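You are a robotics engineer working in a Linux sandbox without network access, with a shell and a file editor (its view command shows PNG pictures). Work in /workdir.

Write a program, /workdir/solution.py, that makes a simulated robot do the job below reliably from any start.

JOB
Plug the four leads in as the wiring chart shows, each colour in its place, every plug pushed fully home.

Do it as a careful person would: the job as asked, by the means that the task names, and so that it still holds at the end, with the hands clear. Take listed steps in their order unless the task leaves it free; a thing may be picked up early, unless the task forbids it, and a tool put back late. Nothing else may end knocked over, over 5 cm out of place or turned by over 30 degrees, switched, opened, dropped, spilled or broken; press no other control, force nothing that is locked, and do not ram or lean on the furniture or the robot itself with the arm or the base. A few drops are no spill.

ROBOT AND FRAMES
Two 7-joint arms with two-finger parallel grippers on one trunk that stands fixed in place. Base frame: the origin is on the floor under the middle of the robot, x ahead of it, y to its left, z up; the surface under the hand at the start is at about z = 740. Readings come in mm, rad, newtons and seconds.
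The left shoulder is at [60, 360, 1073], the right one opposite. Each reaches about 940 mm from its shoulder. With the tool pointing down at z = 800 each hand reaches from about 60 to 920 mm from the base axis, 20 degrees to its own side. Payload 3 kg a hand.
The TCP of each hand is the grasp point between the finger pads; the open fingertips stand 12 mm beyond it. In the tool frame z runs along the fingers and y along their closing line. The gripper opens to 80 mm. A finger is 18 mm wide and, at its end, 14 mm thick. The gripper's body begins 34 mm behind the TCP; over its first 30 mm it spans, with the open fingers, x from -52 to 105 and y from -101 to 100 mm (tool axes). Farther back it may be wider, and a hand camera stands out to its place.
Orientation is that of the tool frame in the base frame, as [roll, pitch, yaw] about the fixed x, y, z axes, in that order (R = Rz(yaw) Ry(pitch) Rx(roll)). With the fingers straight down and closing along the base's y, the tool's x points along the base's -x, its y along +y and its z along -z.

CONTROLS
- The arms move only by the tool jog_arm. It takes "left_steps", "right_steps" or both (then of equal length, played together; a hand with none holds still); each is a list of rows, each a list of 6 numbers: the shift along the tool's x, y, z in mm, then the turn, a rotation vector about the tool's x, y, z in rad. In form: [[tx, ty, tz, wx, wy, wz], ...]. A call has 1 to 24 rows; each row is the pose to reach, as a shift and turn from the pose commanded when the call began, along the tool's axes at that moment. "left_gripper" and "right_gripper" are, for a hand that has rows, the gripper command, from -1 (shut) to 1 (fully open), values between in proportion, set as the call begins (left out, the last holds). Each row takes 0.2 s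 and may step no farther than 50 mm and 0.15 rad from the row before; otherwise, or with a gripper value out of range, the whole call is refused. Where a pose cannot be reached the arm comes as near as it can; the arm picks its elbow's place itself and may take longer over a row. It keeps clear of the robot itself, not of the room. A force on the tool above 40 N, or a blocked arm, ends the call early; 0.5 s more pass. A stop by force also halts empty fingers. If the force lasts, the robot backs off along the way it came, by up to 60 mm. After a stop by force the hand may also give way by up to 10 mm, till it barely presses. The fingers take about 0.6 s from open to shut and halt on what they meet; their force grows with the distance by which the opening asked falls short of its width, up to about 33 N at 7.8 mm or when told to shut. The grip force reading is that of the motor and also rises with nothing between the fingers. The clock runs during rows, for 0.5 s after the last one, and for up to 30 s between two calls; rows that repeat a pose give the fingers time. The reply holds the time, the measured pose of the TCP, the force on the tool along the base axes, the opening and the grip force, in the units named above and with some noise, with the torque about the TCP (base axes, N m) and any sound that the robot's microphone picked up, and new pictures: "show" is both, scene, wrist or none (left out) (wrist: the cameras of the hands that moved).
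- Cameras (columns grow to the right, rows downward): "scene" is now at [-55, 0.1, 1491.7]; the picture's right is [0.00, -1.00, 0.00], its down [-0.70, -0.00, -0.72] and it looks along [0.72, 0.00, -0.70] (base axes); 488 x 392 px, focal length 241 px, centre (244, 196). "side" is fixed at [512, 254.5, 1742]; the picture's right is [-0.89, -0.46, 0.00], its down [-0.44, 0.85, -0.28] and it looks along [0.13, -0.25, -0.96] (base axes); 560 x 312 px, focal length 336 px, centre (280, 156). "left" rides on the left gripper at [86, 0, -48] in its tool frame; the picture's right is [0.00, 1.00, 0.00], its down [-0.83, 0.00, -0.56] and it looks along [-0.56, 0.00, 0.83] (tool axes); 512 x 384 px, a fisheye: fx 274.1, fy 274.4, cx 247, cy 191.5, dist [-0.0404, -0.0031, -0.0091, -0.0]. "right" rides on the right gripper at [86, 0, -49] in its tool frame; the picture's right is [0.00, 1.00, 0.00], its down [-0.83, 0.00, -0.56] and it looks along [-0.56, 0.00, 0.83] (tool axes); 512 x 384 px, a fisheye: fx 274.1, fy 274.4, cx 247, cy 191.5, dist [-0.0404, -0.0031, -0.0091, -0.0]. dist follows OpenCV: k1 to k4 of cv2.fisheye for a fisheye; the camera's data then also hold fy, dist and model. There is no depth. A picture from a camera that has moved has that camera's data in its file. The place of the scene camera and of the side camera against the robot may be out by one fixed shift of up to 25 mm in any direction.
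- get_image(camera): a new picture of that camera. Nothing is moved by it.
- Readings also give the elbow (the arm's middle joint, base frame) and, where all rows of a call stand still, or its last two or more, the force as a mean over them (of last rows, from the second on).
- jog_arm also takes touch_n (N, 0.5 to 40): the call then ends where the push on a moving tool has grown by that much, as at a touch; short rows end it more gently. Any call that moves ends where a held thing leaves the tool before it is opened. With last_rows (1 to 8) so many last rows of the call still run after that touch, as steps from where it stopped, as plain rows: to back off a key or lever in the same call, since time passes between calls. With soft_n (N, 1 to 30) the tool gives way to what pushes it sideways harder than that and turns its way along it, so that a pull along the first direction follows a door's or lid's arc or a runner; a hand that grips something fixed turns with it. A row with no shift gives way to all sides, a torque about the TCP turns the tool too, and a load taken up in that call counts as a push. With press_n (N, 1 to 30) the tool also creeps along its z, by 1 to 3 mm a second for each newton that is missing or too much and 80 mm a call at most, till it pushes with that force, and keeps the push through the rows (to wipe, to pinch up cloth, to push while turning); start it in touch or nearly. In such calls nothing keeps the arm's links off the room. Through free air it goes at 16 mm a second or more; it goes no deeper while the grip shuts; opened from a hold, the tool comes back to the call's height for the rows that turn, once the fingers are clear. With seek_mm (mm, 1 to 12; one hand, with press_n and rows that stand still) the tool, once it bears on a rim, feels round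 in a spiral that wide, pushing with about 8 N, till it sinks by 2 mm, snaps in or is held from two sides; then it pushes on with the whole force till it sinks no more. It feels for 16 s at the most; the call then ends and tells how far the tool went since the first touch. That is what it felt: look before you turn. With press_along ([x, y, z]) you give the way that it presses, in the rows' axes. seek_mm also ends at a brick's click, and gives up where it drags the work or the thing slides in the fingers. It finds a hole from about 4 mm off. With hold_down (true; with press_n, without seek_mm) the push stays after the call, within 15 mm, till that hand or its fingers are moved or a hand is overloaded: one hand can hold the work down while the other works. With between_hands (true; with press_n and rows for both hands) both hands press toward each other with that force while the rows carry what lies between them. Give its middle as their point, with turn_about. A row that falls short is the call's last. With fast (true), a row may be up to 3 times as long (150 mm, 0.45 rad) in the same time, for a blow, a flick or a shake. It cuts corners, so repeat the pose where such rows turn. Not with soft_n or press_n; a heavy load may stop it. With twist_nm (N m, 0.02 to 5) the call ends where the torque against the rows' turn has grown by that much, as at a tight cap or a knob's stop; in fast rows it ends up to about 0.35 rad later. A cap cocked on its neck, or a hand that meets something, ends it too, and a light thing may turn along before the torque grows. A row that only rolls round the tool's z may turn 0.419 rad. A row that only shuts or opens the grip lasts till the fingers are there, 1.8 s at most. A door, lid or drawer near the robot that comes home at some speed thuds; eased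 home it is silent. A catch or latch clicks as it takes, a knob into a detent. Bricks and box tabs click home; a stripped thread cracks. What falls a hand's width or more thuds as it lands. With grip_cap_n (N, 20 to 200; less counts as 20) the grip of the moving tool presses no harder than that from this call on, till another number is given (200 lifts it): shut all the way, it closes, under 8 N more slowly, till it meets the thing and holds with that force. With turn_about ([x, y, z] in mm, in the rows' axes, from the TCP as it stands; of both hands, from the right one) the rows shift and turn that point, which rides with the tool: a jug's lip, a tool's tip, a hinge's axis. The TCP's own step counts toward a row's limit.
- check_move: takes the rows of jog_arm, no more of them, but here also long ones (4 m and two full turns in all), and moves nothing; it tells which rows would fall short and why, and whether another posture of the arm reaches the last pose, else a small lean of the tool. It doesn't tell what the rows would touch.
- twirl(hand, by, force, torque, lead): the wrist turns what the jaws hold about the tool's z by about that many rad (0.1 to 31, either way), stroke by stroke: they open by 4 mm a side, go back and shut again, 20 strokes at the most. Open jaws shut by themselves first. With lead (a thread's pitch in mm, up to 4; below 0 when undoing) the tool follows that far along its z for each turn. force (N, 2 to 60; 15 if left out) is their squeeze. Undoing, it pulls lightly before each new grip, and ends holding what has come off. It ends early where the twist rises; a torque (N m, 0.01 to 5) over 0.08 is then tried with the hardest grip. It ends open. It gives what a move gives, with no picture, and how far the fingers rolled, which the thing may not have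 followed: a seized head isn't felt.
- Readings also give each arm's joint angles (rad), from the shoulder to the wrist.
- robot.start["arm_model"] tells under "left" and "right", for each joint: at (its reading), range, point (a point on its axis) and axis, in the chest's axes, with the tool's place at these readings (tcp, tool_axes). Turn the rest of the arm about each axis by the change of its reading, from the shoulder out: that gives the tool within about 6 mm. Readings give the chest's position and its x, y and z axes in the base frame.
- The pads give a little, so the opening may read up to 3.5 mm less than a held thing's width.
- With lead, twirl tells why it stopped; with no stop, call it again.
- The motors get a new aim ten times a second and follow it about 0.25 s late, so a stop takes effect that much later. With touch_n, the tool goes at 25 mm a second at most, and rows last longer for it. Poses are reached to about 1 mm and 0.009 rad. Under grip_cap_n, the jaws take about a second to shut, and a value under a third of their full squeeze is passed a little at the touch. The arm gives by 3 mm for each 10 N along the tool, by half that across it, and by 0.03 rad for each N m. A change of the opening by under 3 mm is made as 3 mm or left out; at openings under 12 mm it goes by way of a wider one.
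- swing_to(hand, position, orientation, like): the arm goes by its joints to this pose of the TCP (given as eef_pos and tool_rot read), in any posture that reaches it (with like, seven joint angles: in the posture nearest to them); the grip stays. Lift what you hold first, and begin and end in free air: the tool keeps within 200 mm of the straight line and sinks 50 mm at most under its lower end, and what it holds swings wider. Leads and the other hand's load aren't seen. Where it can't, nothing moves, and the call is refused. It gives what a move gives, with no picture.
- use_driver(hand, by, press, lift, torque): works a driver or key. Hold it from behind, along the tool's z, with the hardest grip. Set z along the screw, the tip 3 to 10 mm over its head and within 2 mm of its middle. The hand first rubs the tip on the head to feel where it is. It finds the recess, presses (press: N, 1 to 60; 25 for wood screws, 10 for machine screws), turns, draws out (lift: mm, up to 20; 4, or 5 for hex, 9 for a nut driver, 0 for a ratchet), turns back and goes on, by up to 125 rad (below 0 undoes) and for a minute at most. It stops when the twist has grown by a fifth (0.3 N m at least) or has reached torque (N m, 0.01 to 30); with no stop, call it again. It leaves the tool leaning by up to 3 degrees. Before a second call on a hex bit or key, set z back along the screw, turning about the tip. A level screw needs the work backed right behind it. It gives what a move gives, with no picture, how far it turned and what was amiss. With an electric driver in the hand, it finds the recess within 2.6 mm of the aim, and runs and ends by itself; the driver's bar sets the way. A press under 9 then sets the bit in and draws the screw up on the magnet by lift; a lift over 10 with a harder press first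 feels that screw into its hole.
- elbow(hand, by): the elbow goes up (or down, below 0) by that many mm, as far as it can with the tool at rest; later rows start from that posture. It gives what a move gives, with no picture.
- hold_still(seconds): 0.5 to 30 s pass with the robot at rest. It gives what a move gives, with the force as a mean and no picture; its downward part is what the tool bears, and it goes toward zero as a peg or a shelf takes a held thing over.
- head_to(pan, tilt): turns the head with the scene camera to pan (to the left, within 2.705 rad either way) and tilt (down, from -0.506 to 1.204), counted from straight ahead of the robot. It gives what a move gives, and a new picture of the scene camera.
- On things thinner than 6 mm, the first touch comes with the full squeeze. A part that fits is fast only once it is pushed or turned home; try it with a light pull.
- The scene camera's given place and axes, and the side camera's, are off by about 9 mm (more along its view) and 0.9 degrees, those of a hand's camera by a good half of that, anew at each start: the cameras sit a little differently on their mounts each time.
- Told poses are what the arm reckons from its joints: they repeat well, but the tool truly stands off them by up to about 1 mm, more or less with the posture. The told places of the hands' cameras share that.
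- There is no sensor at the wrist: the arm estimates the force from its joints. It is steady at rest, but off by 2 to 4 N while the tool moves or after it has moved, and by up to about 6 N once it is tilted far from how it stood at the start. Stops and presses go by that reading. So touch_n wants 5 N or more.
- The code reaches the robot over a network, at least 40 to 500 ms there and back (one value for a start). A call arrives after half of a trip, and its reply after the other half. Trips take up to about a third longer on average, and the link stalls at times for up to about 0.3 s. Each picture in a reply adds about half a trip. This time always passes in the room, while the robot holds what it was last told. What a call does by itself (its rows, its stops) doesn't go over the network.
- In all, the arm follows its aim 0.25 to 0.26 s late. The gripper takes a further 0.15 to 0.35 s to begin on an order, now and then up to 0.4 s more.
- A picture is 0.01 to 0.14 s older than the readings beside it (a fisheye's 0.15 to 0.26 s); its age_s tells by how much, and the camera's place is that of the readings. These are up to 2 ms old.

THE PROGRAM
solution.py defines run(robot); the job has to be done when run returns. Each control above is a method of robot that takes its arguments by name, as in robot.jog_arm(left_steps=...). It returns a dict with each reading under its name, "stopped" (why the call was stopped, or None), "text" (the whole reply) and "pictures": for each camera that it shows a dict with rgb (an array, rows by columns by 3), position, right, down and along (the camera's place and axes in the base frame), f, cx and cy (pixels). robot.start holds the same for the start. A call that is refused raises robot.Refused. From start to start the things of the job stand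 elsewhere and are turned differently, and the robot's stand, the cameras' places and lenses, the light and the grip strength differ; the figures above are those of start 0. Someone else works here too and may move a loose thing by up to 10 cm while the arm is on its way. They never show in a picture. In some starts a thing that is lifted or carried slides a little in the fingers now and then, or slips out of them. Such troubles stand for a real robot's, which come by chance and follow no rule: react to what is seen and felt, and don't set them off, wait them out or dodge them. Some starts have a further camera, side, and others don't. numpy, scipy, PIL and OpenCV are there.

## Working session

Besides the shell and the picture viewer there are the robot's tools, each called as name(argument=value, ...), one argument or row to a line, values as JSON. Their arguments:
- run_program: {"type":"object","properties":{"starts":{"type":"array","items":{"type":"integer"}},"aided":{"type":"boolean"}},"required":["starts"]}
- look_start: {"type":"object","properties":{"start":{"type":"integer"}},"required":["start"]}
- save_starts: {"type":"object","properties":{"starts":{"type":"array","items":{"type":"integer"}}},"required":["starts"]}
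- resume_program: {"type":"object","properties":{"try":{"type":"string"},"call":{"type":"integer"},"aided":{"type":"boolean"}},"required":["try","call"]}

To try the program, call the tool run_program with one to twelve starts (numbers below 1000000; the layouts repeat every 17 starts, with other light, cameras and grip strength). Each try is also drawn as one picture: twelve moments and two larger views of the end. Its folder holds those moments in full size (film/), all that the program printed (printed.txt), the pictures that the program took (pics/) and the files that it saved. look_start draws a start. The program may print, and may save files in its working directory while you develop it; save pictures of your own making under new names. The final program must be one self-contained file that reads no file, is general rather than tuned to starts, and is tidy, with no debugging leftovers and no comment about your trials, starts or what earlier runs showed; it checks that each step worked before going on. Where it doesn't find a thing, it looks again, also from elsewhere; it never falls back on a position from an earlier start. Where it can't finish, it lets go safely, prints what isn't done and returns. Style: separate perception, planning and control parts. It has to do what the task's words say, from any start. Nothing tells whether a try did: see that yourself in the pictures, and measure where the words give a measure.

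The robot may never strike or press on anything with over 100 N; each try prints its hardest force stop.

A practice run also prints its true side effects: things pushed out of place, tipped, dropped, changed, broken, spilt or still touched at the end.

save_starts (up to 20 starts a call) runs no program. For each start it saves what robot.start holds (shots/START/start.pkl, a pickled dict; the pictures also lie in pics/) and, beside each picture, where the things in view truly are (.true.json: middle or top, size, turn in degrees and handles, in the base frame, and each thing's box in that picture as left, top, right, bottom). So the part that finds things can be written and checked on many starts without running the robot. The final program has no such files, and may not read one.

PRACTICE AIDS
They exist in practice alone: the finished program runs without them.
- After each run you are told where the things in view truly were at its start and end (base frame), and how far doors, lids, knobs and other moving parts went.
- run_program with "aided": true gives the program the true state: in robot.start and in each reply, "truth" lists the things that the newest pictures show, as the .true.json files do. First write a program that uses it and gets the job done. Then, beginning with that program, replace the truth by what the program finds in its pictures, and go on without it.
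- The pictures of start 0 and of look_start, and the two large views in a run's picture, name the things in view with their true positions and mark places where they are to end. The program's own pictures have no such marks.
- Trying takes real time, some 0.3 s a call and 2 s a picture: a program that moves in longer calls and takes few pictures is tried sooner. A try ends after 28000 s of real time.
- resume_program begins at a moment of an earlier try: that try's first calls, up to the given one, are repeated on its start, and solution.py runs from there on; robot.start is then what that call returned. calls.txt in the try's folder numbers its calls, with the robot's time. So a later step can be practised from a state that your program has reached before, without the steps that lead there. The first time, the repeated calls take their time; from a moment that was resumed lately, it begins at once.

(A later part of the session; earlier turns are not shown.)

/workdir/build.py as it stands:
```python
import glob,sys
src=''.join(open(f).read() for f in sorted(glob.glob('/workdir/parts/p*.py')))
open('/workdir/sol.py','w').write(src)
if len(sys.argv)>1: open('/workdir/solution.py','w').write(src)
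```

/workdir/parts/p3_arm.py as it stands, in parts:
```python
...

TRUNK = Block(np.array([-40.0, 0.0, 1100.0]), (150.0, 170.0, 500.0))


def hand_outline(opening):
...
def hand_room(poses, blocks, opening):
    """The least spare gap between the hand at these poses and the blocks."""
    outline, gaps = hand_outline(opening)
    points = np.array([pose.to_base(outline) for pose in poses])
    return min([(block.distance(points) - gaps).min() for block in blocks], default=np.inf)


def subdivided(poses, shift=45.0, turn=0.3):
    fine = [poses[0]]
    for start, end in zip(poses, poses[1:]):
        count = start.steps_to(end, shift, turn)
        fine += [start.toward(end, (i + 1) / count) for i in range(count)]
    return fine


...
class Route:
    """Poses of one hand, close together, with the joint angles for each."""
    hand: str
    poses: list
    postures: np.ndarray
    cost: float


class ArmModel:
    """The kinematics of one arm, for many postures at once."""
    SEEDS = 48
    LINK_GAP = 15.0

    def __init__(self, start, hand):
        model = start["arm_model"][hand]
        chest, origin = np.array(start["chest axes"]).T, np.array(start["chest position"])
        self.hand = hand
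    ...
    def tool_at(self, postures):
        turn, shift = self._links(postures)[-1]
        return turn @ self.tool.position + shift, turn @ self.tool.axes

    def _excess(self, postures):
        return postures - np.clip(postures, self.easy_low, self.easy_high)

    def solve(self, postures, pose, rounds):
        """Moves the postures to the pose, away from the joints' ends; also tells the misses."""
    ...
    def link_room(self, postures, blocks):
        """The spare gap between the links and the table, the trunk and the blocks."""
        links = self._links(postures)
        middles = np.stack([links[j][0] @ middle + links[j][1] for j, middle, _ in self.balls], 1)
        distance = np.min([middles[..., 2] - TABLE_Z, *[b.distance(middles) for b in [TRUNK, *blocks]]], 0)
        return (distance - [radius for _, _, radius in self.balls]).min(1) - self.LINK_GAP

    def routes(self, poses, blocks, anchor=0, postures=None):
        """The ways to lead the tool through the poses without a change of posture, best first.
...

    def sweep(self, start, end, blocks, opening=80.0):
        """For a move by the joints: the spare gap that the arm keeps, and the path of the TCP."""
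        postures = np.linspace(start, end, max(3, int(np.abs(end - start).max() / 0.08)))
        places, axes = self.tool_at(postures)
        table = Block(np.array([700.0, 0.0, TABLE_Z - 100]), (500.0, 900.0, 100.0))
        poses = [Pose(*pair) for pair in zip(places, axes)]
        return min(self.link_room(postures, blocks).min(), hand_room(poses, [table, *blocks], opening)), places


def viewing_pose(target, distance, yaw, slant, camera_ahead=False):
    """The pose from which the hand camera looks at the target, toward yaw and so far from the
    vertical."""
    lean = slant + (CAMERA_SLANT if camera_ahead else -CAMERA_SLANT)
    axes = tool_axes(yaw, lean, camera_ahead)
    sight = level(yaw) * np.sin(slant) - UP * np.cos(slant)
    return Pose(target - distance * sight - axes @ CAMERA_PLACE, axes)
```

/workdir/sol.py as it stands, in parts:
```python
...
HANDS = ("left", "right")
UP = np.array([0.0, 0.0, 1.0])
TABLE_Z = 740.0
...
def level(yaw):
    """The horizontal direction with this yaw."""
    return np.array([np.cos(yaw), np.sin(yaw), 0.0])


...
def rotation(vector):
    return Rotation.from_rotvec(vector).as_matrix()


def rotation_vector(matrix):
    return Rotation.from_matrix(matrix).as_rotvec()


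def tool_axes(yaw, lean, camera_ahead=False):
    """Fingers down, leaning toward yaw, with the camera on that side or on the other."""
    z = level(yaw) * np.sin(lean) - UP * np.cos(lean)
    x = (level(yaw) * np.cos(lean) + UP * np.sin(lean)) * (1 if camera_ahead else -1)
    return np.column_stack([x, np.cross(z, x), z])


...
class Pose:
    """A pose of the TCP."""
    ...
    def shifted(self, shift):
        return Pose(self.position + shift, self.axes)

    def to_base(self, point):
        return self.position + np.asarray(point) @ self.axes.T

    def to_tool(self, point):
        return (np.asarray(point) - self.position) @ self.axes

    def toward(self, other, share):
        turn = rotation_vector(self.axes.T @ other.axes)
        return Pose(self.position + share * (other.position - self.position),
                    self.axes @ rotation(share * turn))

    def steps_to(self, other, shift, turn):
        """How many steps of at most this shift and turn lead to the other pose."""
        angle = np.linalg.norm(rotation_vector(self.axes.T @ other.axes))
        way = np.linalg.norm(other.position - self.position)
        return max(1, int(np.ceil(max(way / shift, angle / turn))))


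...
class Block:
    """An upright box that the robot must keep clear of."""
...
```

```bash
cd /workdir/parts; cat > p5_rig.py <<'E'

# ======================================================================================
# Control
# ======================================================================================

class Setback(Exception):
    """A step did not work out; the job goes on from a fresh look."""


class Rig:
    """Moves the robot, takes pictures and keeps the latest readings."""

    def __init__(self, robot):
        self.robot = robot
        self.reading = robot.start
        self.models = {hand: ArmModel(robot.start, hand) for hand in HANDS}
        self.mounts = {hand: np.zeros(6) for hand in HANDS}

    def pose(self, hand):
        return Pose(np.array(self.reading[f"{hand}_eef_pos"]),
                    Rotation.from_euler("xyz", self.reading[f"{hand}_tool_rot"]).as_matrix())

    def posture(self, hand):
        return np.array(self.reading[f"{hand}_joint angles"])

    def width(self, hand):
        return self.reading[f"{hand}_width"]

    def force(self, hand):
        return np.array(self.reading[f"{hand}_contact_force"])

    def _call(self, control, **arguments):
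        try:
            self.reading = getattr(self.robot, control)(**arguments)
        except self.robot.Refused as refusal:
            raise Setback(f"{control} was refused: {refusal}") from refusal
        return self.reading

    def wait(self, seconds):
        self._call("hold_still", seconds=seconds)

    def look(self, hand):
        picture = self.robot.get_image(camera=hand)["pictures"][hand]
        return View(picture, self.mounts[hand], self.pose(hand), self.width(hand))

    def rows(self, hand, rows, opening=None, **options):
        options[f"{hand}_steps"] = np.asarray(rows, float).tolist()
        if opening is not None:
            options[f"{hand}_gripper"] = float(opening / 40.0 - 1.0)
        return self._call("jog_arm", **options)

    def grip(self, hand, opening):
        self.rows(hand, np.zeros((1, 6)), opening)

    def jog(self, hand, goal, step=20.0, **options):
        """A short straight move in steps of at most so many mm."""
        here = self.pose(hand)
        count = here.steps_to(goal, step, 0.12)
        whole = np.r_[here.to_tool(goal.position), rotation_vector(here.axes.T @ goal.axes)]
        if count > 24:
            count = max(24, here.steps_to(goal, 48.0, 0.14))
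        reply = self.rows(hand, np.outer(np.arange(1, count + 1) / count, whole), **options)
        if "touch_n" not in options:
            self._confirm(hand, goal)
        return reply

    def swing(self, hand, goal, posture):
        """A move by the joints."""
        angles = Rotation.from_matrix(goal.axes).as_euler("xyz")
        self._call("swing_to", hand=hand, position=goal.position.tolist(),
                   orientation=angles.tolist(), like=posture.tolist())
        self._confirm(hand, goal)

    def _confirm(self, hand, goal):
        if self.reading["stopped"]:
            raise Setback(self.reading["stopped"])
        if self.pose(hand).steps_to(goal, 8.0, 0.06) > 1:
            raise Setback(f"the {hand} hand fell short of its goal")

    def follow(self, route, until=None, check=lambda: None):
        """Goes along the route, up to the given pose of it, in moves that hardly leave it."""
        last = len(route.poses) - 1 if until is None else route.index(until)
        at = route.nearest(self.pose(route.hand), last)
        while at < last:
            at = self.models[route.hand].stride(route, at, last)
            self.swing(route.hand, route.poses[at], route.postures[at])
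            check()

    def travel(self, route, blocks):
        """Goes through free air to the beginning of the route."""
        model = self.models[route.hand]
        way = model.transit(self.posture(route.hand), route.postures[0], blocks)
        if way is None:
            raise Setback(f"there is no free way for the {route.hand} arm")
        for posture in way[:-1]:
            self.swing(route.hand, model.pose_at(posture), posture)
        self.swing(route.hand, route.poses[0], route.postures[0])

E
python3 - <<'E'
f='p3_arm.py'; s=open(f).read()
s=s.replace('''    cost: float


class ArmModel''','''    cost: float

    def index(self, pose):
        return next(i for i, own in enumerate(self.poses) if own is pose)

    def nearest(self, pose, last):
        """The index, up to last, of the route's pose that is most like this one."""
        return int(np.argmin([own.steps_to(pose, 1.0, 0.01) for own in self.poses[:last + 1]]))


class ArmModel''')
s=s.replace('''fine += [start.toward(end, (i + 1) / count) for i in range(count)]''','''fine += [start.toward(end, i / count) for i in range(1, count)] + [end]''')
s=s.replace('''    def _excess(self''','''    def pose_at(self, posture):
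        places, axes = self.tool_at(posture[None])
        return Pose(places[0], axes[0])

    def _excess(self''')
a=s.index('    def sweep('); b=s.index('def viewing_pose')
s=s[:a]+'''    def stride(self, route, first, last):
        """How far along the route one move by the joints may go without straying from it."""
        places = np.array([pose.position for pose in subdivided(route.poses[first:last + 1], 6.0)])
        for end in range(first + 2, last + 1):
            swept, _ = self.tool_at(np.linspace(route.postures[first], route.postures[end], 7))
            stray = np.linalg.norm(swept[:, None] - places, axis=2).min(1).max()
            if stray > 10.0 or np.abs(route.postures[end] - route.postures[first]).max() > 1.3:
                return end - 1
        return last

    def _is_free(self, start, end, blocks, least):
        postures = np.linspace(start, end, 3 + int(np.abs(end - start).max() / 0.06))
        return self._room(postures, blocks) > least

    def _room(self, postures, blocks):
        poses = [Pose(*pair) for pair in zip(*self.tool_at(postures))]
        return min(self.link_room(postures, blocks).min(), hand_room(poses, [TABLE, TRUNK, *blocks], 80.0))

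    def _raised(self, posture, rise):
        pose = self.pose_at(posture).shifted(rise * UP - 0.3 * rise * level(0.0))
        return self.solve(posture[None], pose, 15)[0][0]

    def transit(self, start, goal, blocks):
        """Postures that lead from start to goal by moves of the joints, clear of everything."""
        least = min(15.0, self._room(np.array([start, goal]), blocks) - 1.0)
        ways = [[start, goal]]
        for rise in (100.0, 200.0, 300.0):
            up, over = self._raised(start, rise), self._raised(goal, rise)
            ways += [[start, up, goal], [start, over, goal], [start, up, over, goal],
                     [start, up, self.rest, over, goal]]
        for way in ways:
            legs = list(zip(way, way[1:]))
            if all(self._is_free(a, b, blocks, least) for a, b in legs):
                return [posture for a, b in legs
                        for posture in np.linspace(a, b, 2 + int(np.abs(b - a).max() / 1.3))[1:]]
        return None


'''+s[b:]
s=s.replace('''TRUNK = Block(np.array([-40.0, 0.0, 1100.0]), (150.0, 170.0, 500.0))
''','''TRUNK = Block(np.array([-40.0, 0.0, 1100.0]), (150.0, 170.0, 500.0))
TABLE = Block(np.array([700.0, 0.0, TABLE_Z - 100.0]), (600.0, 1200.0, 100.0))
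''')
open(f,'w').write(s)
E
cat > p2_see.py <<'E'

# ======================================================================================
# Perception
# ======================================================================================

class View:
    """A picture of a hand camera (a fisheye). mount corrects the camera's told place: a shift
    and a turn in the camera's axes."""

    def __init__(self, picture, mount, tool, opening):
        self.rgb = picture["rgb"]
        self.tool, self.opening = tool, opening
        self.focal = np.array([picture["f"], picture["fy"]])
        self.centre = np.array([picture["cx"], picture["cy"]])
        self.lens = np.r_[np.asarray(picture["dist"], float)[::-1], 1.0]
        axes = np.column_stack([picture["right"], picture["down"], picture["along"]])
        self.told = Pose(np.array(picture["position"], float), Rotation.from_matrix(axes).as_matrix())
        self.remount(mount)

    def remount(self, mount):
        self.position = self.told.to_base(mount[:3])
        self.axes = self.told.axes @ rotation(mount[3:])

    def project(self, points):
        local = (np.asarray(points) - self.position) @ self.axes
        radius = np.hypot(local[..., 0], local[..., 1]) + 1e-9
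        angle = np.arctan2(radius, local[..., 2])
        held = np.minimum(angle, 1.3)
        bent = angle * np.polyval(self.lens, held ** 2)
        return local[..., :2] * (bent / radius)[..., None] * self.focal + self.centre

    def rays(self, pixels):
        local = (np.asarray(pixels) - self.centre) / self.focal
        bent = np.linalg.norm(local, axis=-1, keepdims=True) + 1e-9
        angle = bent
        for _ in range(10):
            angle = bent / np.polyval(self.lens, np.minimum(angle, 1.3) ** 2)
        return np.concatenate([local * np.sin(angle) / bent, np.cos(angle)], -1) @ self.axes.T

    def sample(self, image, points):
        """The image, which has this picture's layout, at a grid of points in the room."""
        pixels = self.project(points).astype(np.float32)
        return cv2.remap(image, pixels[..., 0], pixels[..., 1], cv2.INTER_LINEAR)

E
cd ..; python3 build.py
cat > dev.py <<'E'
"""dev helpers: logging wrapper around the robot"""
import pickle,numpy as np,time
np.set_printoptions(precision=2,suppress=True,linewidth=170)
class Logged:
    def __init__(s,robot,verbose=True):
        s.r=robot; s.start=robot.start; s.Refused=robot.Refused; s.last=robot.start; s.n=0; s.truth=robot.start.get('truth'); s.f=open('log.txt','w'); s.npic=0
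        pickle.dump({k:v for k,v in robot.start.items() if k!='pictures'},open('start.pkl','wb'))
    def __getattr__(s,name):
        def f(**k):
            s.n+=1
            try: r=getattr(s.r,name)(**k)
            except s.Refused as e:
                print(s.n,name,'REFUSED',e,file=s.f,flush=True); raise
            if r.get('truth') is not None: s.truth=r['truth']
            if 'left_eef_pos' in r:
                s.last=r
                h=k.get('hand') or ('left' if 'left_steps' in k else 'right' if 'right_steps' in k else None)
                ex=[l[:150] for l in r['text'].split('\n') if not l.startswith(('left_','right_','chest','head ','time','left joints','right joints','stops so far','truth'))]
                o={a:b for a,b in k.items() if a in('touch_n','press_n','seek_mm','left_gripper','right_gripper','soft_n')}
                if h: print(s.n,name,h[0],f"t={r['time']} p={r[h+'_eef_pos']} F={r[h+'_contact_force']} w={r[h+'_width']} q={np.array(r[h+'_joint angles'])}",
                    ('dq=%.2f'%np.abs(np.array(k['like'])-r[h+'_joint angles']).max()) if 'like' in k else '',o or '',ex or '',file=s.f,flush=True)
                else: print(s.n,name,r['time'],ex or '',file=s.f,flush=True)
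            for c,p in (r.get('pictures') or {}).items():
                pickle.dump({'pic':p,'cam':c,'call':s.n,'truth':r.get('truth'),'state':{a:b for a,b in s.last.items() if a not in('pictures','text','truth','arm_model')}},open(f'd{s.npic}.pkl','wb'))
                print(s.n,name,c,f'd{s.npic}',file=s.f,flush=True); s.npic+=1
            return r
        return f
E
cat > solution.py <<'E'
import sys
sys.path.insert(0,'/workdir')
from sol import *
from dev import Logged
def run(robot):
    robot=Logged(robot); g=Rig(robot)
    high=[Block(np.array([950.,0,740]),(250,600,120)),Block(np.array([1080.,0,740]),(170,600,290))]
    def go(h,pose):
        r=g.models[h].routes([pose],high)
        if not r: print('unreachable',h,pose.position); return False
        r.sort(key=lambda r:r.cost+.5*np.linalg.norm(r.postures[0]-g.posture(h)))
        try: g.travel(r[0],high)
        except Setback as e: print(h,e); return False
        return True
    def park(h): go(h,Pose(np.array([330.,520 if h=='left' else -520,1080]),tool_axes(0,0)))
    park('right')
    for h,sg in (('left',1),('right',-1)):
        for y,dist,yaw,slant,ahead in [(280,370,0,25,0),(40,370,-10,25,0),(100,300,-50,40,0),(280,300,45,35,0),(200,300,0,0,1)]:
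            if go(h,viewing_pose(np.array([690.,sg*y,784]),dist,np.radians(sg*yaw),np.radians(slant),ahead)): g.look(h)
        if go(h,viewing_pose(np.array([980.,sg*50,900]),480,np.radians(-sg*5),np.radians(60))): g.look(h)
        if h=='left': print([t for t in robot.truth if 'chart' in t['name'] or 'foot' in t['name']])
        park(h)
E
```

```text
(no output)
```

run_program(
  starts=[0,2,4,5,9,11,13,16,120,122,128,130],
  aided=true,
)

```text
start 0: the program ran to its end; ended at 60 s after 40 calls; force stops 0; side effects: none; picture: runs/008_start0/film.png
truly, at the start (base frame, mm): yellow lead middle [558.0, 45.0, 743.0]; yellow plug middle [658.0, 97.0, 747.0], turned -94.0 degrees; yellow plug middle [649.0, -23.0, 747.0], turned -94.0 degrees; red lead middle [585.0, -362.0, 743.0]; red plug middle [672.0, -290.0, 747.0], turned -82.0 degrees; red plug middle [688.0, -409.0, 747.0], turned -82.0 degrees; blue lead middle [593.0, 311.0, 743.0]; blue plug middle [706.0, 320.0, 747.0], turned -117.0 degrees; blue plug middle [651.0, 214.0, 747.0], turned -117.0 degrees; green lead middle [552.0, -101.0, 743.0]; green plug middle [662.0, -76.0, 747.0], turned -109.0 degrees; green plug middle [623.0, -189.0, 747.0], turned -109.0 degrees; second strobe middle [859.0, -212.0, 799.0], turned -86.0 degrees; first strobe middle [841.0, -26.0, 799.0], turned -101.0 degrees; strobe controller middle [864.0, 167.0, 762.0], turned -98.0 degrees; third strobe middle [861.0, -399.0, 799.0], turned -98.0 degrees
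truly, at the end (base frame, mm): yellow lead middle [558.0, 45.0, 743.0]; yellow plug middle [658.0, 97.0, 747.0], turned -94.0 degrees; yellow plug middle [649.0, -23.0, 747.0], turned -94.0 degrees; red lead middle [585.0, -362.0, 743.0]; red plug middle [672.0, -290.0, 747.0], turned -82.0 degrees; red plug middle [688.0, -409.0, 747.0], turned -82.0 degrees; blue lead middle [593.0, 311.0, 743.0]; blue plug middle [706.0, 320.0, 747.0], turned -117.0 degrees; blue plug middle [651.0, 214.0, 747.0], turned -117.0 degrees; green lead middle [552.0, -101.0, 743.0]; green plug middle [662.0, -76.0, 747.0], turned -109.0 degrees; green plug middle [623.0, -189.0, 747.0], turned -109.0 degrees
[]

start 2: the program ran to its end; ended at 68 s after 40 calls; force stops 0; side effects: none; picture: runs/008_start2/film.png
truly, at the start (base frame, mm): yellow lead middle [534.0, 0.0, 743.0]; yellow plug middle [617.0, 76.0, 747.0], turned -79.0 degrees; yellow plug middle [639.0, -42.0, 747.0], turned -79.0 degrees; red lead middle [538.0, -414.0, 743.0]; red plug middle [621.0, -338.0, 747.0], turned -79.0 degrees; red plug middle [643.0, -456.0, 747.0], turned -79.0 degrees; blue lead middle [505.0, 251.0, 743.0]; blue plug middle [613.0, 284.0, 747.0], turned -105.0 degrees; blue plug middle [582.0, 168.0, 747.0], turned -105.0 degrees; green lead middle [475.0, -182.0, 743.0]; green plug middle [515.0, -76.0, 747.0], turned -53.0 degrees; green plug middle [588.0, -172.0, 747.0], turned -53.0 degrees; second strobe middle [802.0, -215.0, 799.0], turned -90.0 degrees; strobe controller middle [788.0, 168.0, 762.0], turned -88.0 degrees; third strobe middle [816.0, -409.0, 799.0], turned -122.0 degrees; first strobe middle [814.0, -33.0, 799.0], turned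 -101.0 degrees
truly, at the end (base frame, mm): yellow lead middle [534.0, 0.0, 743.0]; yellow plug middle [617.0, 76.0, 747.0], turned -79.0 degrees; yellow plug middle [639.0, -42.0, 747.0], turned -79.0 degrees; red lead middle [538.0, -414.0, 743.0]; red plug middle [621.0, -338.0, 747.0], turned -79.0 degrees; red plug middle [643.0, -456.0, 747.0], turned -79.0 degrees; blue lead middle [505.0, 251.0, 743.0]; blue plug middle [613.0, 284.0, 747.0], turned -105.0 degrees; blue plug middle [582.0, 168.0, 747.0], turned -105.0 degrees; green lead middle [475.0, -182.0, 743.0]; green plug middle [515.0, -76.0, 747.0], turned -53.0 degrees; green plug middle [588.0, -172.0, 747.0], turned -53.0 degrees
[]

start 4: the program ran to its end; ended at 63 s after 40 calls; force stops 0; side effects: none; picture: runs/008_start4/film.png
truly, at the start (base frame, mm): yellow lead middle [451.0, 165.0, 743.0]; yellow plug middle [563.0, 157.0, 747.0], turned -126.0 degrees; yellow plug middle [493.0, 60.0, 747.0], turned -126.0 degrees; red lead middle [440.0, -388.0, 743.0]; red plug middle [505.0, -296.0, 747.0], turned -68.0 degrees; red plug middle [551.0, -407.0, 747.0], turned -68.0 degrees; blue lead middle [476.0, 362.0, 743.0]; blue plug middle [589.0, 358.0, 747.0], turned -124.0 degrees; blue plug middle [522.0, 258.0, 747.0], turned -124.0 degrees; green lead middle [411.0, -131.0, 743.0]; green plug middle [504.0, -65.0, 747.0], turned -87.0 degrees; green plug middle [511.0, -185.0, 747.0], turned -87.0 degrees; second strobe middle [745.0, -171.0, 799.0], turned -86.0 degrees; first strobe middle [745.0, 16.0, 799.0], turned -96.0 degrees; third strobe middle [778.0, -348.0, 799.0], turned -89.0 degrees; foot switch middle [732.0, 358.0, 768.0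], turned -92.0 degrees
truly, at the end (base frame, mm): yellow lead middle [451.0, 165.0, 743.0]; yellow plug middle [563.0, 157.0, 747.0], turned -126.0 degrees; yellow plug middle [493.0, 60.0, 747.0], turned -126.0 degrees; red lead middle [440.0, -388.0, 743.0]; red plug middle [505.0, -296.0, 747.0], turned -68.0 degrees; red plug middle [551.0, -407.0, 747.0], turned -68.0 degrees; blue lead middle [476.0, 362.0, 743.0]; blue plug middle [589.0, 358.0, 747.0], turned -124.0 degrees; blue plug middle [522.0, 258.0, 747.0], turned -124.0 degrees; green lead middle [411.0, -131.0, 743.0]; green plug middle [504.0, -65.0, 747.0], turned -87.0 degrees; green plug middle [511.0, -185.0, 747.0], turned -87.0 degrees
[{'name': 'wiring chart', 'centre': [934.0, 22.0, 882.0], 'size': [430.0, 135.0, 284.0], 'yaw': -89.0, 'tilt': 0, 'foot_top_z': [740.0, 1024.0]}]

start 5: the program ran to its end; ended at 60 s after 40 calls; force stops 0; side effects: none; picture: runs/008_start5/film.png
truly, at the start (base frame, mm): yellow lead middle [445.0, 171.0, 743.0]; yellow plug middle [531.0, 245.0, 747.0], turned -81.0 degrees; yellow plug middle [549.0, 126.0, 747.0], turned -81.0 degrees; red lead middle [526.0, -301.0, 743.0]; red plug middle [623.0, -243.0, 747.0], turned -91.0 degrees; red plug middle [620.0, -363.0, 747.0], turned -91.0 degrees; blue lead middle [479.0, 380.0, 743.0]; blue plug middle [575.0, 439.0, 747.0], turned -91.0 degrees; blue plug middle [574.0, 319.0, 747.0], turned -91.0 degrees; green lead middle [508.0, -14.0, 743.0]; green plug middle [621.0, -28.0, 747.0], turned -129.0 degrees; green plug middle [545.0, -121.0, 747.0], turned -129.0 degrees; second strobe middle [778.0, -96.0, 799.0], turned -91.0 degrees; third strobe middle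 [752.0, -283.0, 799.0], turned -91.0 degrees; first strobe middle [751.0, 72.0, 799.0], turned -89.0 degrees; strobe controller middle [744.0, 272.0, 762.0], turned -85.0 degrees
truly, at the end (base frame, mm): yellow lead middle [445.0, 171.0, 743.0]; yellow plug middle [531.0, 245.0, 747.0], turned -81.0 degrees; yellow plug middle [549.0, 126.0, 747.0], turned -81.0 degrees; red lead middle [526.0, -301.0, 743.0]; red plug middle [623.0, -243.0, 747.0], turned -91.0 degrees; red plug middle [620.0, -363.0, 747.0], turned -91.0 degrees; blue lead middle [479.0, 380.0, 743.0]; blue plug middle [575.0, 439.0, 747.0], turned -91.0 degrees; blue plug middle [574.0, 319.0, 747.0], turned -91.0 degrees; green lead middle [508.0, -14.0, 743.0]; green plug middle [621.0, -28.0, 747.0], turned -129.0 degrees; green plug middle [545.0, -121.0, 747.0], turned -129.0 degrees
[{'name': 'wiring chart', 'centre': [941.0, 68.0, 882.0], 'size': [430.0, 135.0, 284.0], 'yaw': -89.0, 'tilt': 0, 'foot_top_z': [740.0, 1024.0]}]

start 9: the program ran to its end; ended at 70 s after 41 calls; force stops 0; side effects: none; picture: runs/008_start9/film.png
truly, at the start (base frame, mm): yellow lead middle [513.0, 220.0, 743.0]; yellow plug middle [621.0, 254.0, 747.0], turned -105.0 degrees; yellow plug middle [591.0, 137.0, 747.0], turned -105.0 degrees; red lead middle [501.0, -242.0, 743.0]; red plug middle [574.0, -156.0, 747.0], turned -73.0 degrees; red plug middle [610.0, -270.0, 747.0], turned -73.0 degrees; blue lead middle [549.0, 495.0, 743.0]; blue plug middle [662.0, 502.0, 747.0], turned -119.0 degrees; blue plug middle [605.0, 397.0, 747.0], turned -119.0 degrees; green lead middle [440.0, 2.0, 743.0]; green plug middle [537.0, 61.0, 747.0], turned -91.0 degrees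; green plug middle [535.0, -59.0, 747.0], turned -91.0 degrees; strobe controller middle [756.0, 319.0, 762.0], turned -86.0 degrees; first strobe middle [745.0, 123.0, 799.0], turned -92.0 degrees; foot switch middle [796.0, 462.0, 768.0], turned -93.0 degrees; second strobe middle [780.0, -54.0, 799.0], turned -88.0 degrees
truly, at the end (base frame, mm): yellow lead middle [513.0, 220.0, 743.0]; yellow plug middle [621.0, 254.0, 747.0], turned -105.0 degrees; yellow plug middle [591.0, 137.0, 747.0], turned -105.0 degrees; red lead middle [501.0, -242.0, 743.0]; red plug middle [574.0, -156.0, 747.0], turned -73.0 degrees; red plug middle [610.0, -270.0, 747.0], turned -73.0 degrees; blue lead middle [549.0, 495.0, 743.0]; blue plug middle [662.0, 502.0, 747.0], turned -119.0 degrees; blue plug middle [605.0, 397.0, 747.0], turned -119.0 degrees; green lead middle [440.0, 2.0, 743.0]; green plug middle [537.0, 61.0, 747.0], turned -91.0 degrees; green plug middle [535.0, -59.0, 747.0], turned -91.0 degrees
[{'name': 'wiring chart', 'centre': [943.0, 110.0, 882.0], 'size': [430.0, 135.0, 284.0], 'yaw': -90.0, 'tilt': 0, 'foot_top_z': [740.0, 1024.0]}]

start 11: the program ran to its end; ended at 68 s after 41 calls; force stops 0; side effects: none; picture: runs/008_start11/film.png
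truly, at the start (base frame, mm): yellow lead middle [558.0, 213.0, 743.0]; yellow plug middle [665.0, 250.0, 747.0], turned -103.0 degrees; yellow plug middle [638.0, 133.0, 747.0], turned -103.0 degrees; red lead middle [612.0, -306.0, 743.0]; red plug middle [671.0, -210.0, 747.0], turned -64.0 degrees; red plug middle [724.0, -318.0, 747.0], turned -64.0 degrees; blue lead middle [644.0, 478.0, 743.0]; blue plug middle [731.0, 550.0, 747.0], turned -83.0 degrees; blue plug middle [746.0, 431.0, 747.0], turned -83.0 degrees; green lead middle [603.0, -26.0, 743.0]; green plug middle [714.0, -3.0, 747.0], turned -110.0 degrees; green plug middle [672.0, -116.0, 747.0], turned -110.0 degrees
truly, at the end (base frame, mm): yellow lead middle [558.0, 213.0, 743.0]; yellow plug middle [665.0, 250.0, 747.0], turned -103.0 degrees; yellow plug middle [638.0, 133.0, 747.0], turned -103.0 degrees; red lead middle [612.0, -306.0, 743.0]; red plug middle [671.0, -210.0, 747.0], turned -64.0 degrees; red plug middle [724.0, -318.0, 747.0], turned -64.0 degrees; blue lead middle [644.0, 478.0, 743.0]; blue plug middle [731.0, 550.0, 747.0], turned -83.0 degrees; blue plug middle [746.0, 431.0, 747.0], turned -83.0 degrees; green lead middle [603.0, -26.0, 743.0]; green plug middle [714.0, -3.0, 747.0], turned -110.0 degrees; green plug middle [672.0, -116.0, 747.0], turned -110.0 degrees
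[]

start 13: the program ran to its end; ended at 77 s after 40 calls; force stops 0; side effects: none; picture: runs/008_start13/film.png
truly, at the start (base frame, mm): yellow lead middle [482.0, 270.0, 743.0]; yellow plug middle [595.0, 265.0, 747.0], turned -125.0 degrees; yellow plug middle [526.0, 166.0, 747.0], turned -125.0 degrees; red lead middle [468.0, -173.0, 743.0]; red plug middle [572.0, -130.0, 747.0], turned -99.0 degrees; red plug middle [553.0, -248.0, 747.0], turned -99.0 degrees; blue lead middle [469.0, 419.0, 743.0]; blue plug middle [576.0, 455.0, 747.0], turned -103.0 degrees; blue plug middle [548.0, 339.0, 747.0], turned -103.0 degrees; green lead middle [447.0, -25.0, 743.0]; green plug middle [501.0, 75.0, 747.0], turned -60.0 degrees; green plug middle [560.0, -30.0, 747.0], turned -60.0 degrees; second strobe middle [742.0, -65.0, 799.0], turned -91.0 degrees; third strobe middle [786.0, -240.0, 799.0], turned -86.0 degrees; first strobe middle [758.0, 115.0, 799.0], turned -101.0 degrees; strobe controller middle [743.0, 318.0, 762.0], turned -91.0 degrees
truly, at the end (base frame, mm): yellow lead middle [482.0, 270.0, 743.0]; yellow plug middle [595.0, 265.0, 747.0], turned -125.0 degrees; yellow plug middle [526.0, 166.0, 747.0], turned -125.0 degrees; red lead middle [468.0, -173.0, 743.0]; red plug middle [572.0, -130.0, 747.0], turned -99.0 degrees; red plug middle [553.0, -248.0, 747.0], turned -99.0 degrees; blue lead middle [469.0, 419.0, 743.0]; blue plug middle [576.0, 455.0, 747.0], turned -103.0 degrees; blue plug middle [548.0, 339.0, 747.0], turned -103.0 degrees; green lead middle [447.0, -25.0, 743.0]; green plug middle [501.0, 75.0, 747.0], turned -60.0 degrees; green plug middle [560.0, -30.0, 747.0], turned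 -60.0 degrees
[{'name': 'wiring chart', 'centre': [938.0, 105.0, 882.0], 'size': [430.0, 135.0, 284.0], 'yaw': -88.0, 'tilt': 0, 'foot_top_z': [740.0, 1024.0]}]

start 16: the program ran to its end; ended at 76 s after 40 calls; force stops 0; side effects: none; picture: runs/008_start16/film.png
truly, at the start (base frame, mm): yellow lead middle [543.0, 189.0, 745.0]; yellow plug middle [651.0, 210.0, 747.0], turned -111.0 degrees; yellow plug middle [614.0, 101.0, 747.0], turned -110.0 degrees; red lead middle [560.0, -155.0, 743.0]; red plug middle [672.0, -138.0, 747.0], turned -113.0 degrees; red plug middle [624.0, -248.0, 747.0], turned -113.0 degrees; blue lead middle [629.0, 551.0, 743.0]; blue plug middle [741.0, 564.0, 747.0], turned -115.0 degrees; blue plug middle [690.0, 456.0, 747.0], turned -115.0 degrees; green lead middle [500.0, 112.0, 743.0]; green plug middle [605.0, 155.0, 747.0], turned -99.0 degrees; green plug middle [585.0, 38.0, 747.0], turned -99.0 degrees; second strobe middle [823.0, -62.0, 799.0], turned -87.0 degrees; strobe controller middle [800.0, 318.0, 762.0], turned -90.0 degrees; third strobe middle [852.0, -257.0, 799.0], turned -105.0 degrees; foot switch middle [830.0, 466.0, 768.0], turned -87.0 degrees
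truly, at the end (base frame, mm): yellow lead middle [543.0, 189.0, 745.0]; yellow plug middle [651.0, 210.0, 747.0], turned -111.0 degrees; yellow plug middle [614.0, 101.0, 747.0], turned -110.0 degrees; red lead middle [560.0, -155.0, 743.0]; red plug middle [672.0, -138.0, 747.0], turned -113.0 degrees; red plug middle [624.0, -248.0, 747.0], turned -113.0 degrees; blue lead middle [629.0, 551.0, 743.0]; blue plug middle [741.0, 564.0, 747.0], turned -115.0 degrees; blue plug middle [690.0, 456.0, 747.0], turned -115.0 degrees; green lead middle [500.0, 112.0, 743.0]; green plug middle [605.0, 155.0, 747.0], turned -99.0 degrees; green plug middle [585.0, 38.0, 747.0], turned -99.0 degrees
[]

start 120: the program ran to its end; ended at 64 s after 40 calls; force stops 0; side effects: none; picture: runs/008_start120/film.png
truly, at the start (base frame, mm): yellow lead middle [458.0, 153.0, 743.0]; yellow plug middle [561.0, 199.0, 747.0], turned -98.0 degrees; yellow plug middle [545.0, 80.0, 747.0], turned -98.0 degrees; red lead middle [406.0, -360.0, 743.0]; red plug middle [474.0, -270.0, 747.0], turned -69.0 degrees; red plug middle [517.0, -382.0, 747.0], turned -69.0 degrees; blue lead middle [513.0, 348.0, 743.0]; blue plug middle [620.0, 385.0, 747.0], turned -103.0 degrees; blue plug middle [592.0, 268.0, 747.0], turned -103.0 degrees; green lead middle [496.0, -118.0, 743.0]; green plug middle [604.0, -85.0, 747.0], turned -105.0 degrees; green plug middle [572.0, -201.0, 747.0], turned -105.0 degrees; second strobe middle [760.0, -168.0, 799.0], turned -90.0 degrees; third strobe middle [753.0, -352.0, 799.0], turned -76.0 degrees; strobe controller middle [751.0, 213.0, 762.0], turned -91.0 degrees; first strobe middle [750.0, 27.0, 799.0],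 turned -79.0 degrees
truly, at the end (base frame, mm): yellow lead middle [458.0, 153.0, 743.0]; yellow plug middle [561.0, 199.0, 747.0], turned -98.0 degrees; yellow plug middle [545.0, 80.0, 747.0], turned -98.0 degrees; red lead middle [406.0, -360.0, 743.0]; red plug middle [474.0, -270.0, 747.0], turned -69.0 degrees; red plug middle [517.0, -382.0, 747.0], turned -69.0 degrees; blue lead middle [513.0, 348.0, 743.0]; blue plug middle [620.0, 385.0, 747.0], turned -103.0 degrees; blue plug middle [592.0, 268.0, 747.0], turned -103.0 degrees; green lead middle [496.0, -118.0, 743.0]; green plug middle [604.0, -85.0, 747.0], turned -105.0 degrees; green plug middle [572.0, -201.0, 747.0], turned -105.0 degrees
[{'name': 'wiring chart', 'centre': [943.0, -3.0, 882.0], 'size': [430.0, 135.0, 284.0], 'yaw': -91.0, 'tilt': 0, 'foot_top_z': [740.0, 1024.0]}]

start 122: the program ran to its end; ended at 64 s after 40 calls; force stops 0; side effects: none; picture: runs/008_start122/film.png
truly, at the start (base frame, mm): yellow lead middle [512.0, 23.0, 743.0]; yellow plug middle [558.0, 126.0, 747.0], turned -56.0 degrees; yellow plug middle [625.0, 26.0, 747.0], turned -56.0 degrees; red lead middle [490.0, -270.0, 744.0]; red plug middle [596.0, -232.0, 747.0], turned -104.0 degrees; red plug middle [570.0, -349.0, 747.0], turned -102.0 degrees; blue lead middle [501.0, 229.0, 743.0]; blue plug middle [543.0, 334.0, 747.0], turned -54.0 degrees; blue plug middle [614.0, 237.0, 747.0], turned -54.0 degrees; green lead middle [482.0, -161.0, 745.0]; green plug middle [517.0, -54.0, 747.0], turned -51.0 degrees; green plug middle [594.0, -147.0, 747.0], turned -50.0 degrees; strobe controller middle [778.0, 209.0, 762.0], turned -95.0 degrees; foot switch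 middle [805.0, 373.0, 768.0], turned -80.0 degrees; first strobe middle [767.0, 19.0, 799.0], turned -105.0 degrees; second strobe middle [752.0, -165.0, 799.0], turned -90.0 degrees
truly, at the end (base frame, mm): yellow lead middle [512.0, 23.0, 743.0]; yellow plug middle [558.0, 126.0, 747.0], turned -56.0 degrees; yellow plug middle [625.0, 26.0, 747.0], turned -56.0 degrees; red lead middle [490.0, -270.0, 744.0]; red plug middle [596.0, -232.0, 747.0], turned -104.0 degrees; red plug middle [570.0, -349.0, 747.0], turned -102.0 degrees; blue lead middle [501.0, 229.0, 743.0]; blue plug middle [543.0, 334.0, 747.0], turned -54.0 degrees; blue plug middle [614.0, 237.0, 747.0], turned -54.0 degrees; green lead middle [482.0, -161.0, 745.0]; green plug middle [517.0, -54.0, 747.0], turned -51.0 degrees; green plug middle [594.0, -147.0, 747.0], turned -50.0 degrees
[{'name': 'wiring chart', 'centre': [943.0, 10.0, 882.0], 'size': [430.0, 135.0, 284.0], 'yaw': -90.0, 'tilt': 0, 'foot_top_z': [740.0, 1024.0]}]

start 128: the program ran to its end; ended at 65 s after 42 calls; force stops 0; side effects: none; picture: runs/008_start128/film.png
truly, at the start (base frame, mm): yellow lead middle [513.0, 220.0, 743.0]; yellow plug middle [621.0, 254.0, 747.0], turned -105.0 degrees; yellow plug middle [591.0, 137.0, 747.0], turned -105.0 degrees; red lead middle [501.0, -242.0, 743.0]; red plug middle [574.0, -156.0, 747.0], turned -73.0 degrees; red plug middle [610.0, -270.0, 747.0], turned -73.0 degrees; blue lead middle [549.0, 495.0, 743.0]; blue plug middle [662.0, 502.0, 747.0], turned -119.0 degrees; blue plug middle [605.0, 397.0, 747.0], turned -119.0 degrees; green lead middle [440.0, 3.0, 743.0]; green plug middle [537.0, 61.0, 747.0], turned -91.0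 degrees; green plug middle [535.0, -59.0, 747.0], turned -91.0 degrees; second strobe middle [780.0, -54.0, 799.0], turned -88.0 degrees; third strobe middle [767.0, -241.0, 799.0], turned -99.0 degrees; first strobe middle [745.0, 123.0, 799.0], turned -92.0 degrees; strobe controller middle [756.0, 319.0, 762.0], turned -86.0 degrees
truly, at the end (base frame, mm): yellow lead middle [513.0, 220.0, 743.0]; yellow plug middle [621.0, 254.0, 747.0], turned -105.0 degrees; yellow plug middle [591.0, 137.0, 747.0], turned -105.0 degrees; red lead middle [501.0, -242.0, 743.0]; red plug middle [574.0, -156.0, 747.0], turned -73.0 degrees; red plug middle [610.0, -270.0, 747.0], turned -73.0 degrees; blue lead middle [549.0, 495.0, 743.0]; blue plug middle [662.0, 502.0, 747.0], turned -119.0 degrees; blue plug middle [605.0, 397.0, 747.0], turned -119.0 degrees; green lead middle [440.0, 3.0, 743.0]; green plug middle [537.0, 61.0, 747.0], turned -91.0 degrees; green plug middle [535.0, -59.0, 747.0], turned -91.0 degrees
[{'name': 'wiring chart', 'centre': [943.0, 110.0, 882.0], 'size': [430.0, 135.0, 284.0], 'yaw': -90.0, 'tilt': 0, 'foot_top_z': [740.0, 1024.0]}]

start 130: the program ran to its end; ended at 78 s after 41 calls; force stops 0; side effects: none; picture: runs/008_start130/film.png
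truly, at the start (base frame, mm): yellow lead middle [558.0, 213.0, 743.0]; yellow plug middle [665.0, 250.0, 747.0], turned -103.0 degrees; yellow plug middle [638.0, 133.0, 747.0], turned -103.0 degrees; red lead middle [612.0, -306.0, 743.0]; red plug middle [671.0, -210.0, 747.0], turned -64.0 degrees; red plug middle [724.0, -318.0, 747.0], turned -64.0 degrees; blue lead middle [644.0, 478.0, 743.0]; blue plug middle [731.0, 550.0, 747.0], turned -83.0 degrees; blue plug middle [746.0, 431.0, 747.0], turned -83.0 degrees; green lead middle [603.0, -26.0, 743.0]; green plug middle [714.0, -3.0, 747.0], turned -110.0 degrees; green plug middle [672.0, -116.0, 747.0], turned -110.0 degrees
truly, at the end (base frame, mm): yellow lead middle [558.0, 213.0, 743.0]; yellow plug middle [665.0, 250.0, 747.0], turned -103.0 degrees; yellow plug middle [638.0, 133.0, 747.0], turned -103.0 degrees; red lead middle [612.0, -306.0, 743.0]; red plug middle [671.0, -210.0, 747.0], turned -64.0 degrees; red plug middle [724.0, -318.0, 747.0], turned -64.0 degrees; blue lead middle [644.0, 478.0, 743.0]; blue plug middle [731.0, 550.0, 747.0], turned -83.0 degrees; blue plug middle [746.0, 431.0, 747.0], turned -83.0 degrees; green lead middle [603.0, -26.0, 743.0]; green plug middle [714.0, -3.0, 747.0], turned -110.0 degrees; green plug middle [672.0, -116.0, 747.0], turned -110.0 degrees
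[]
```

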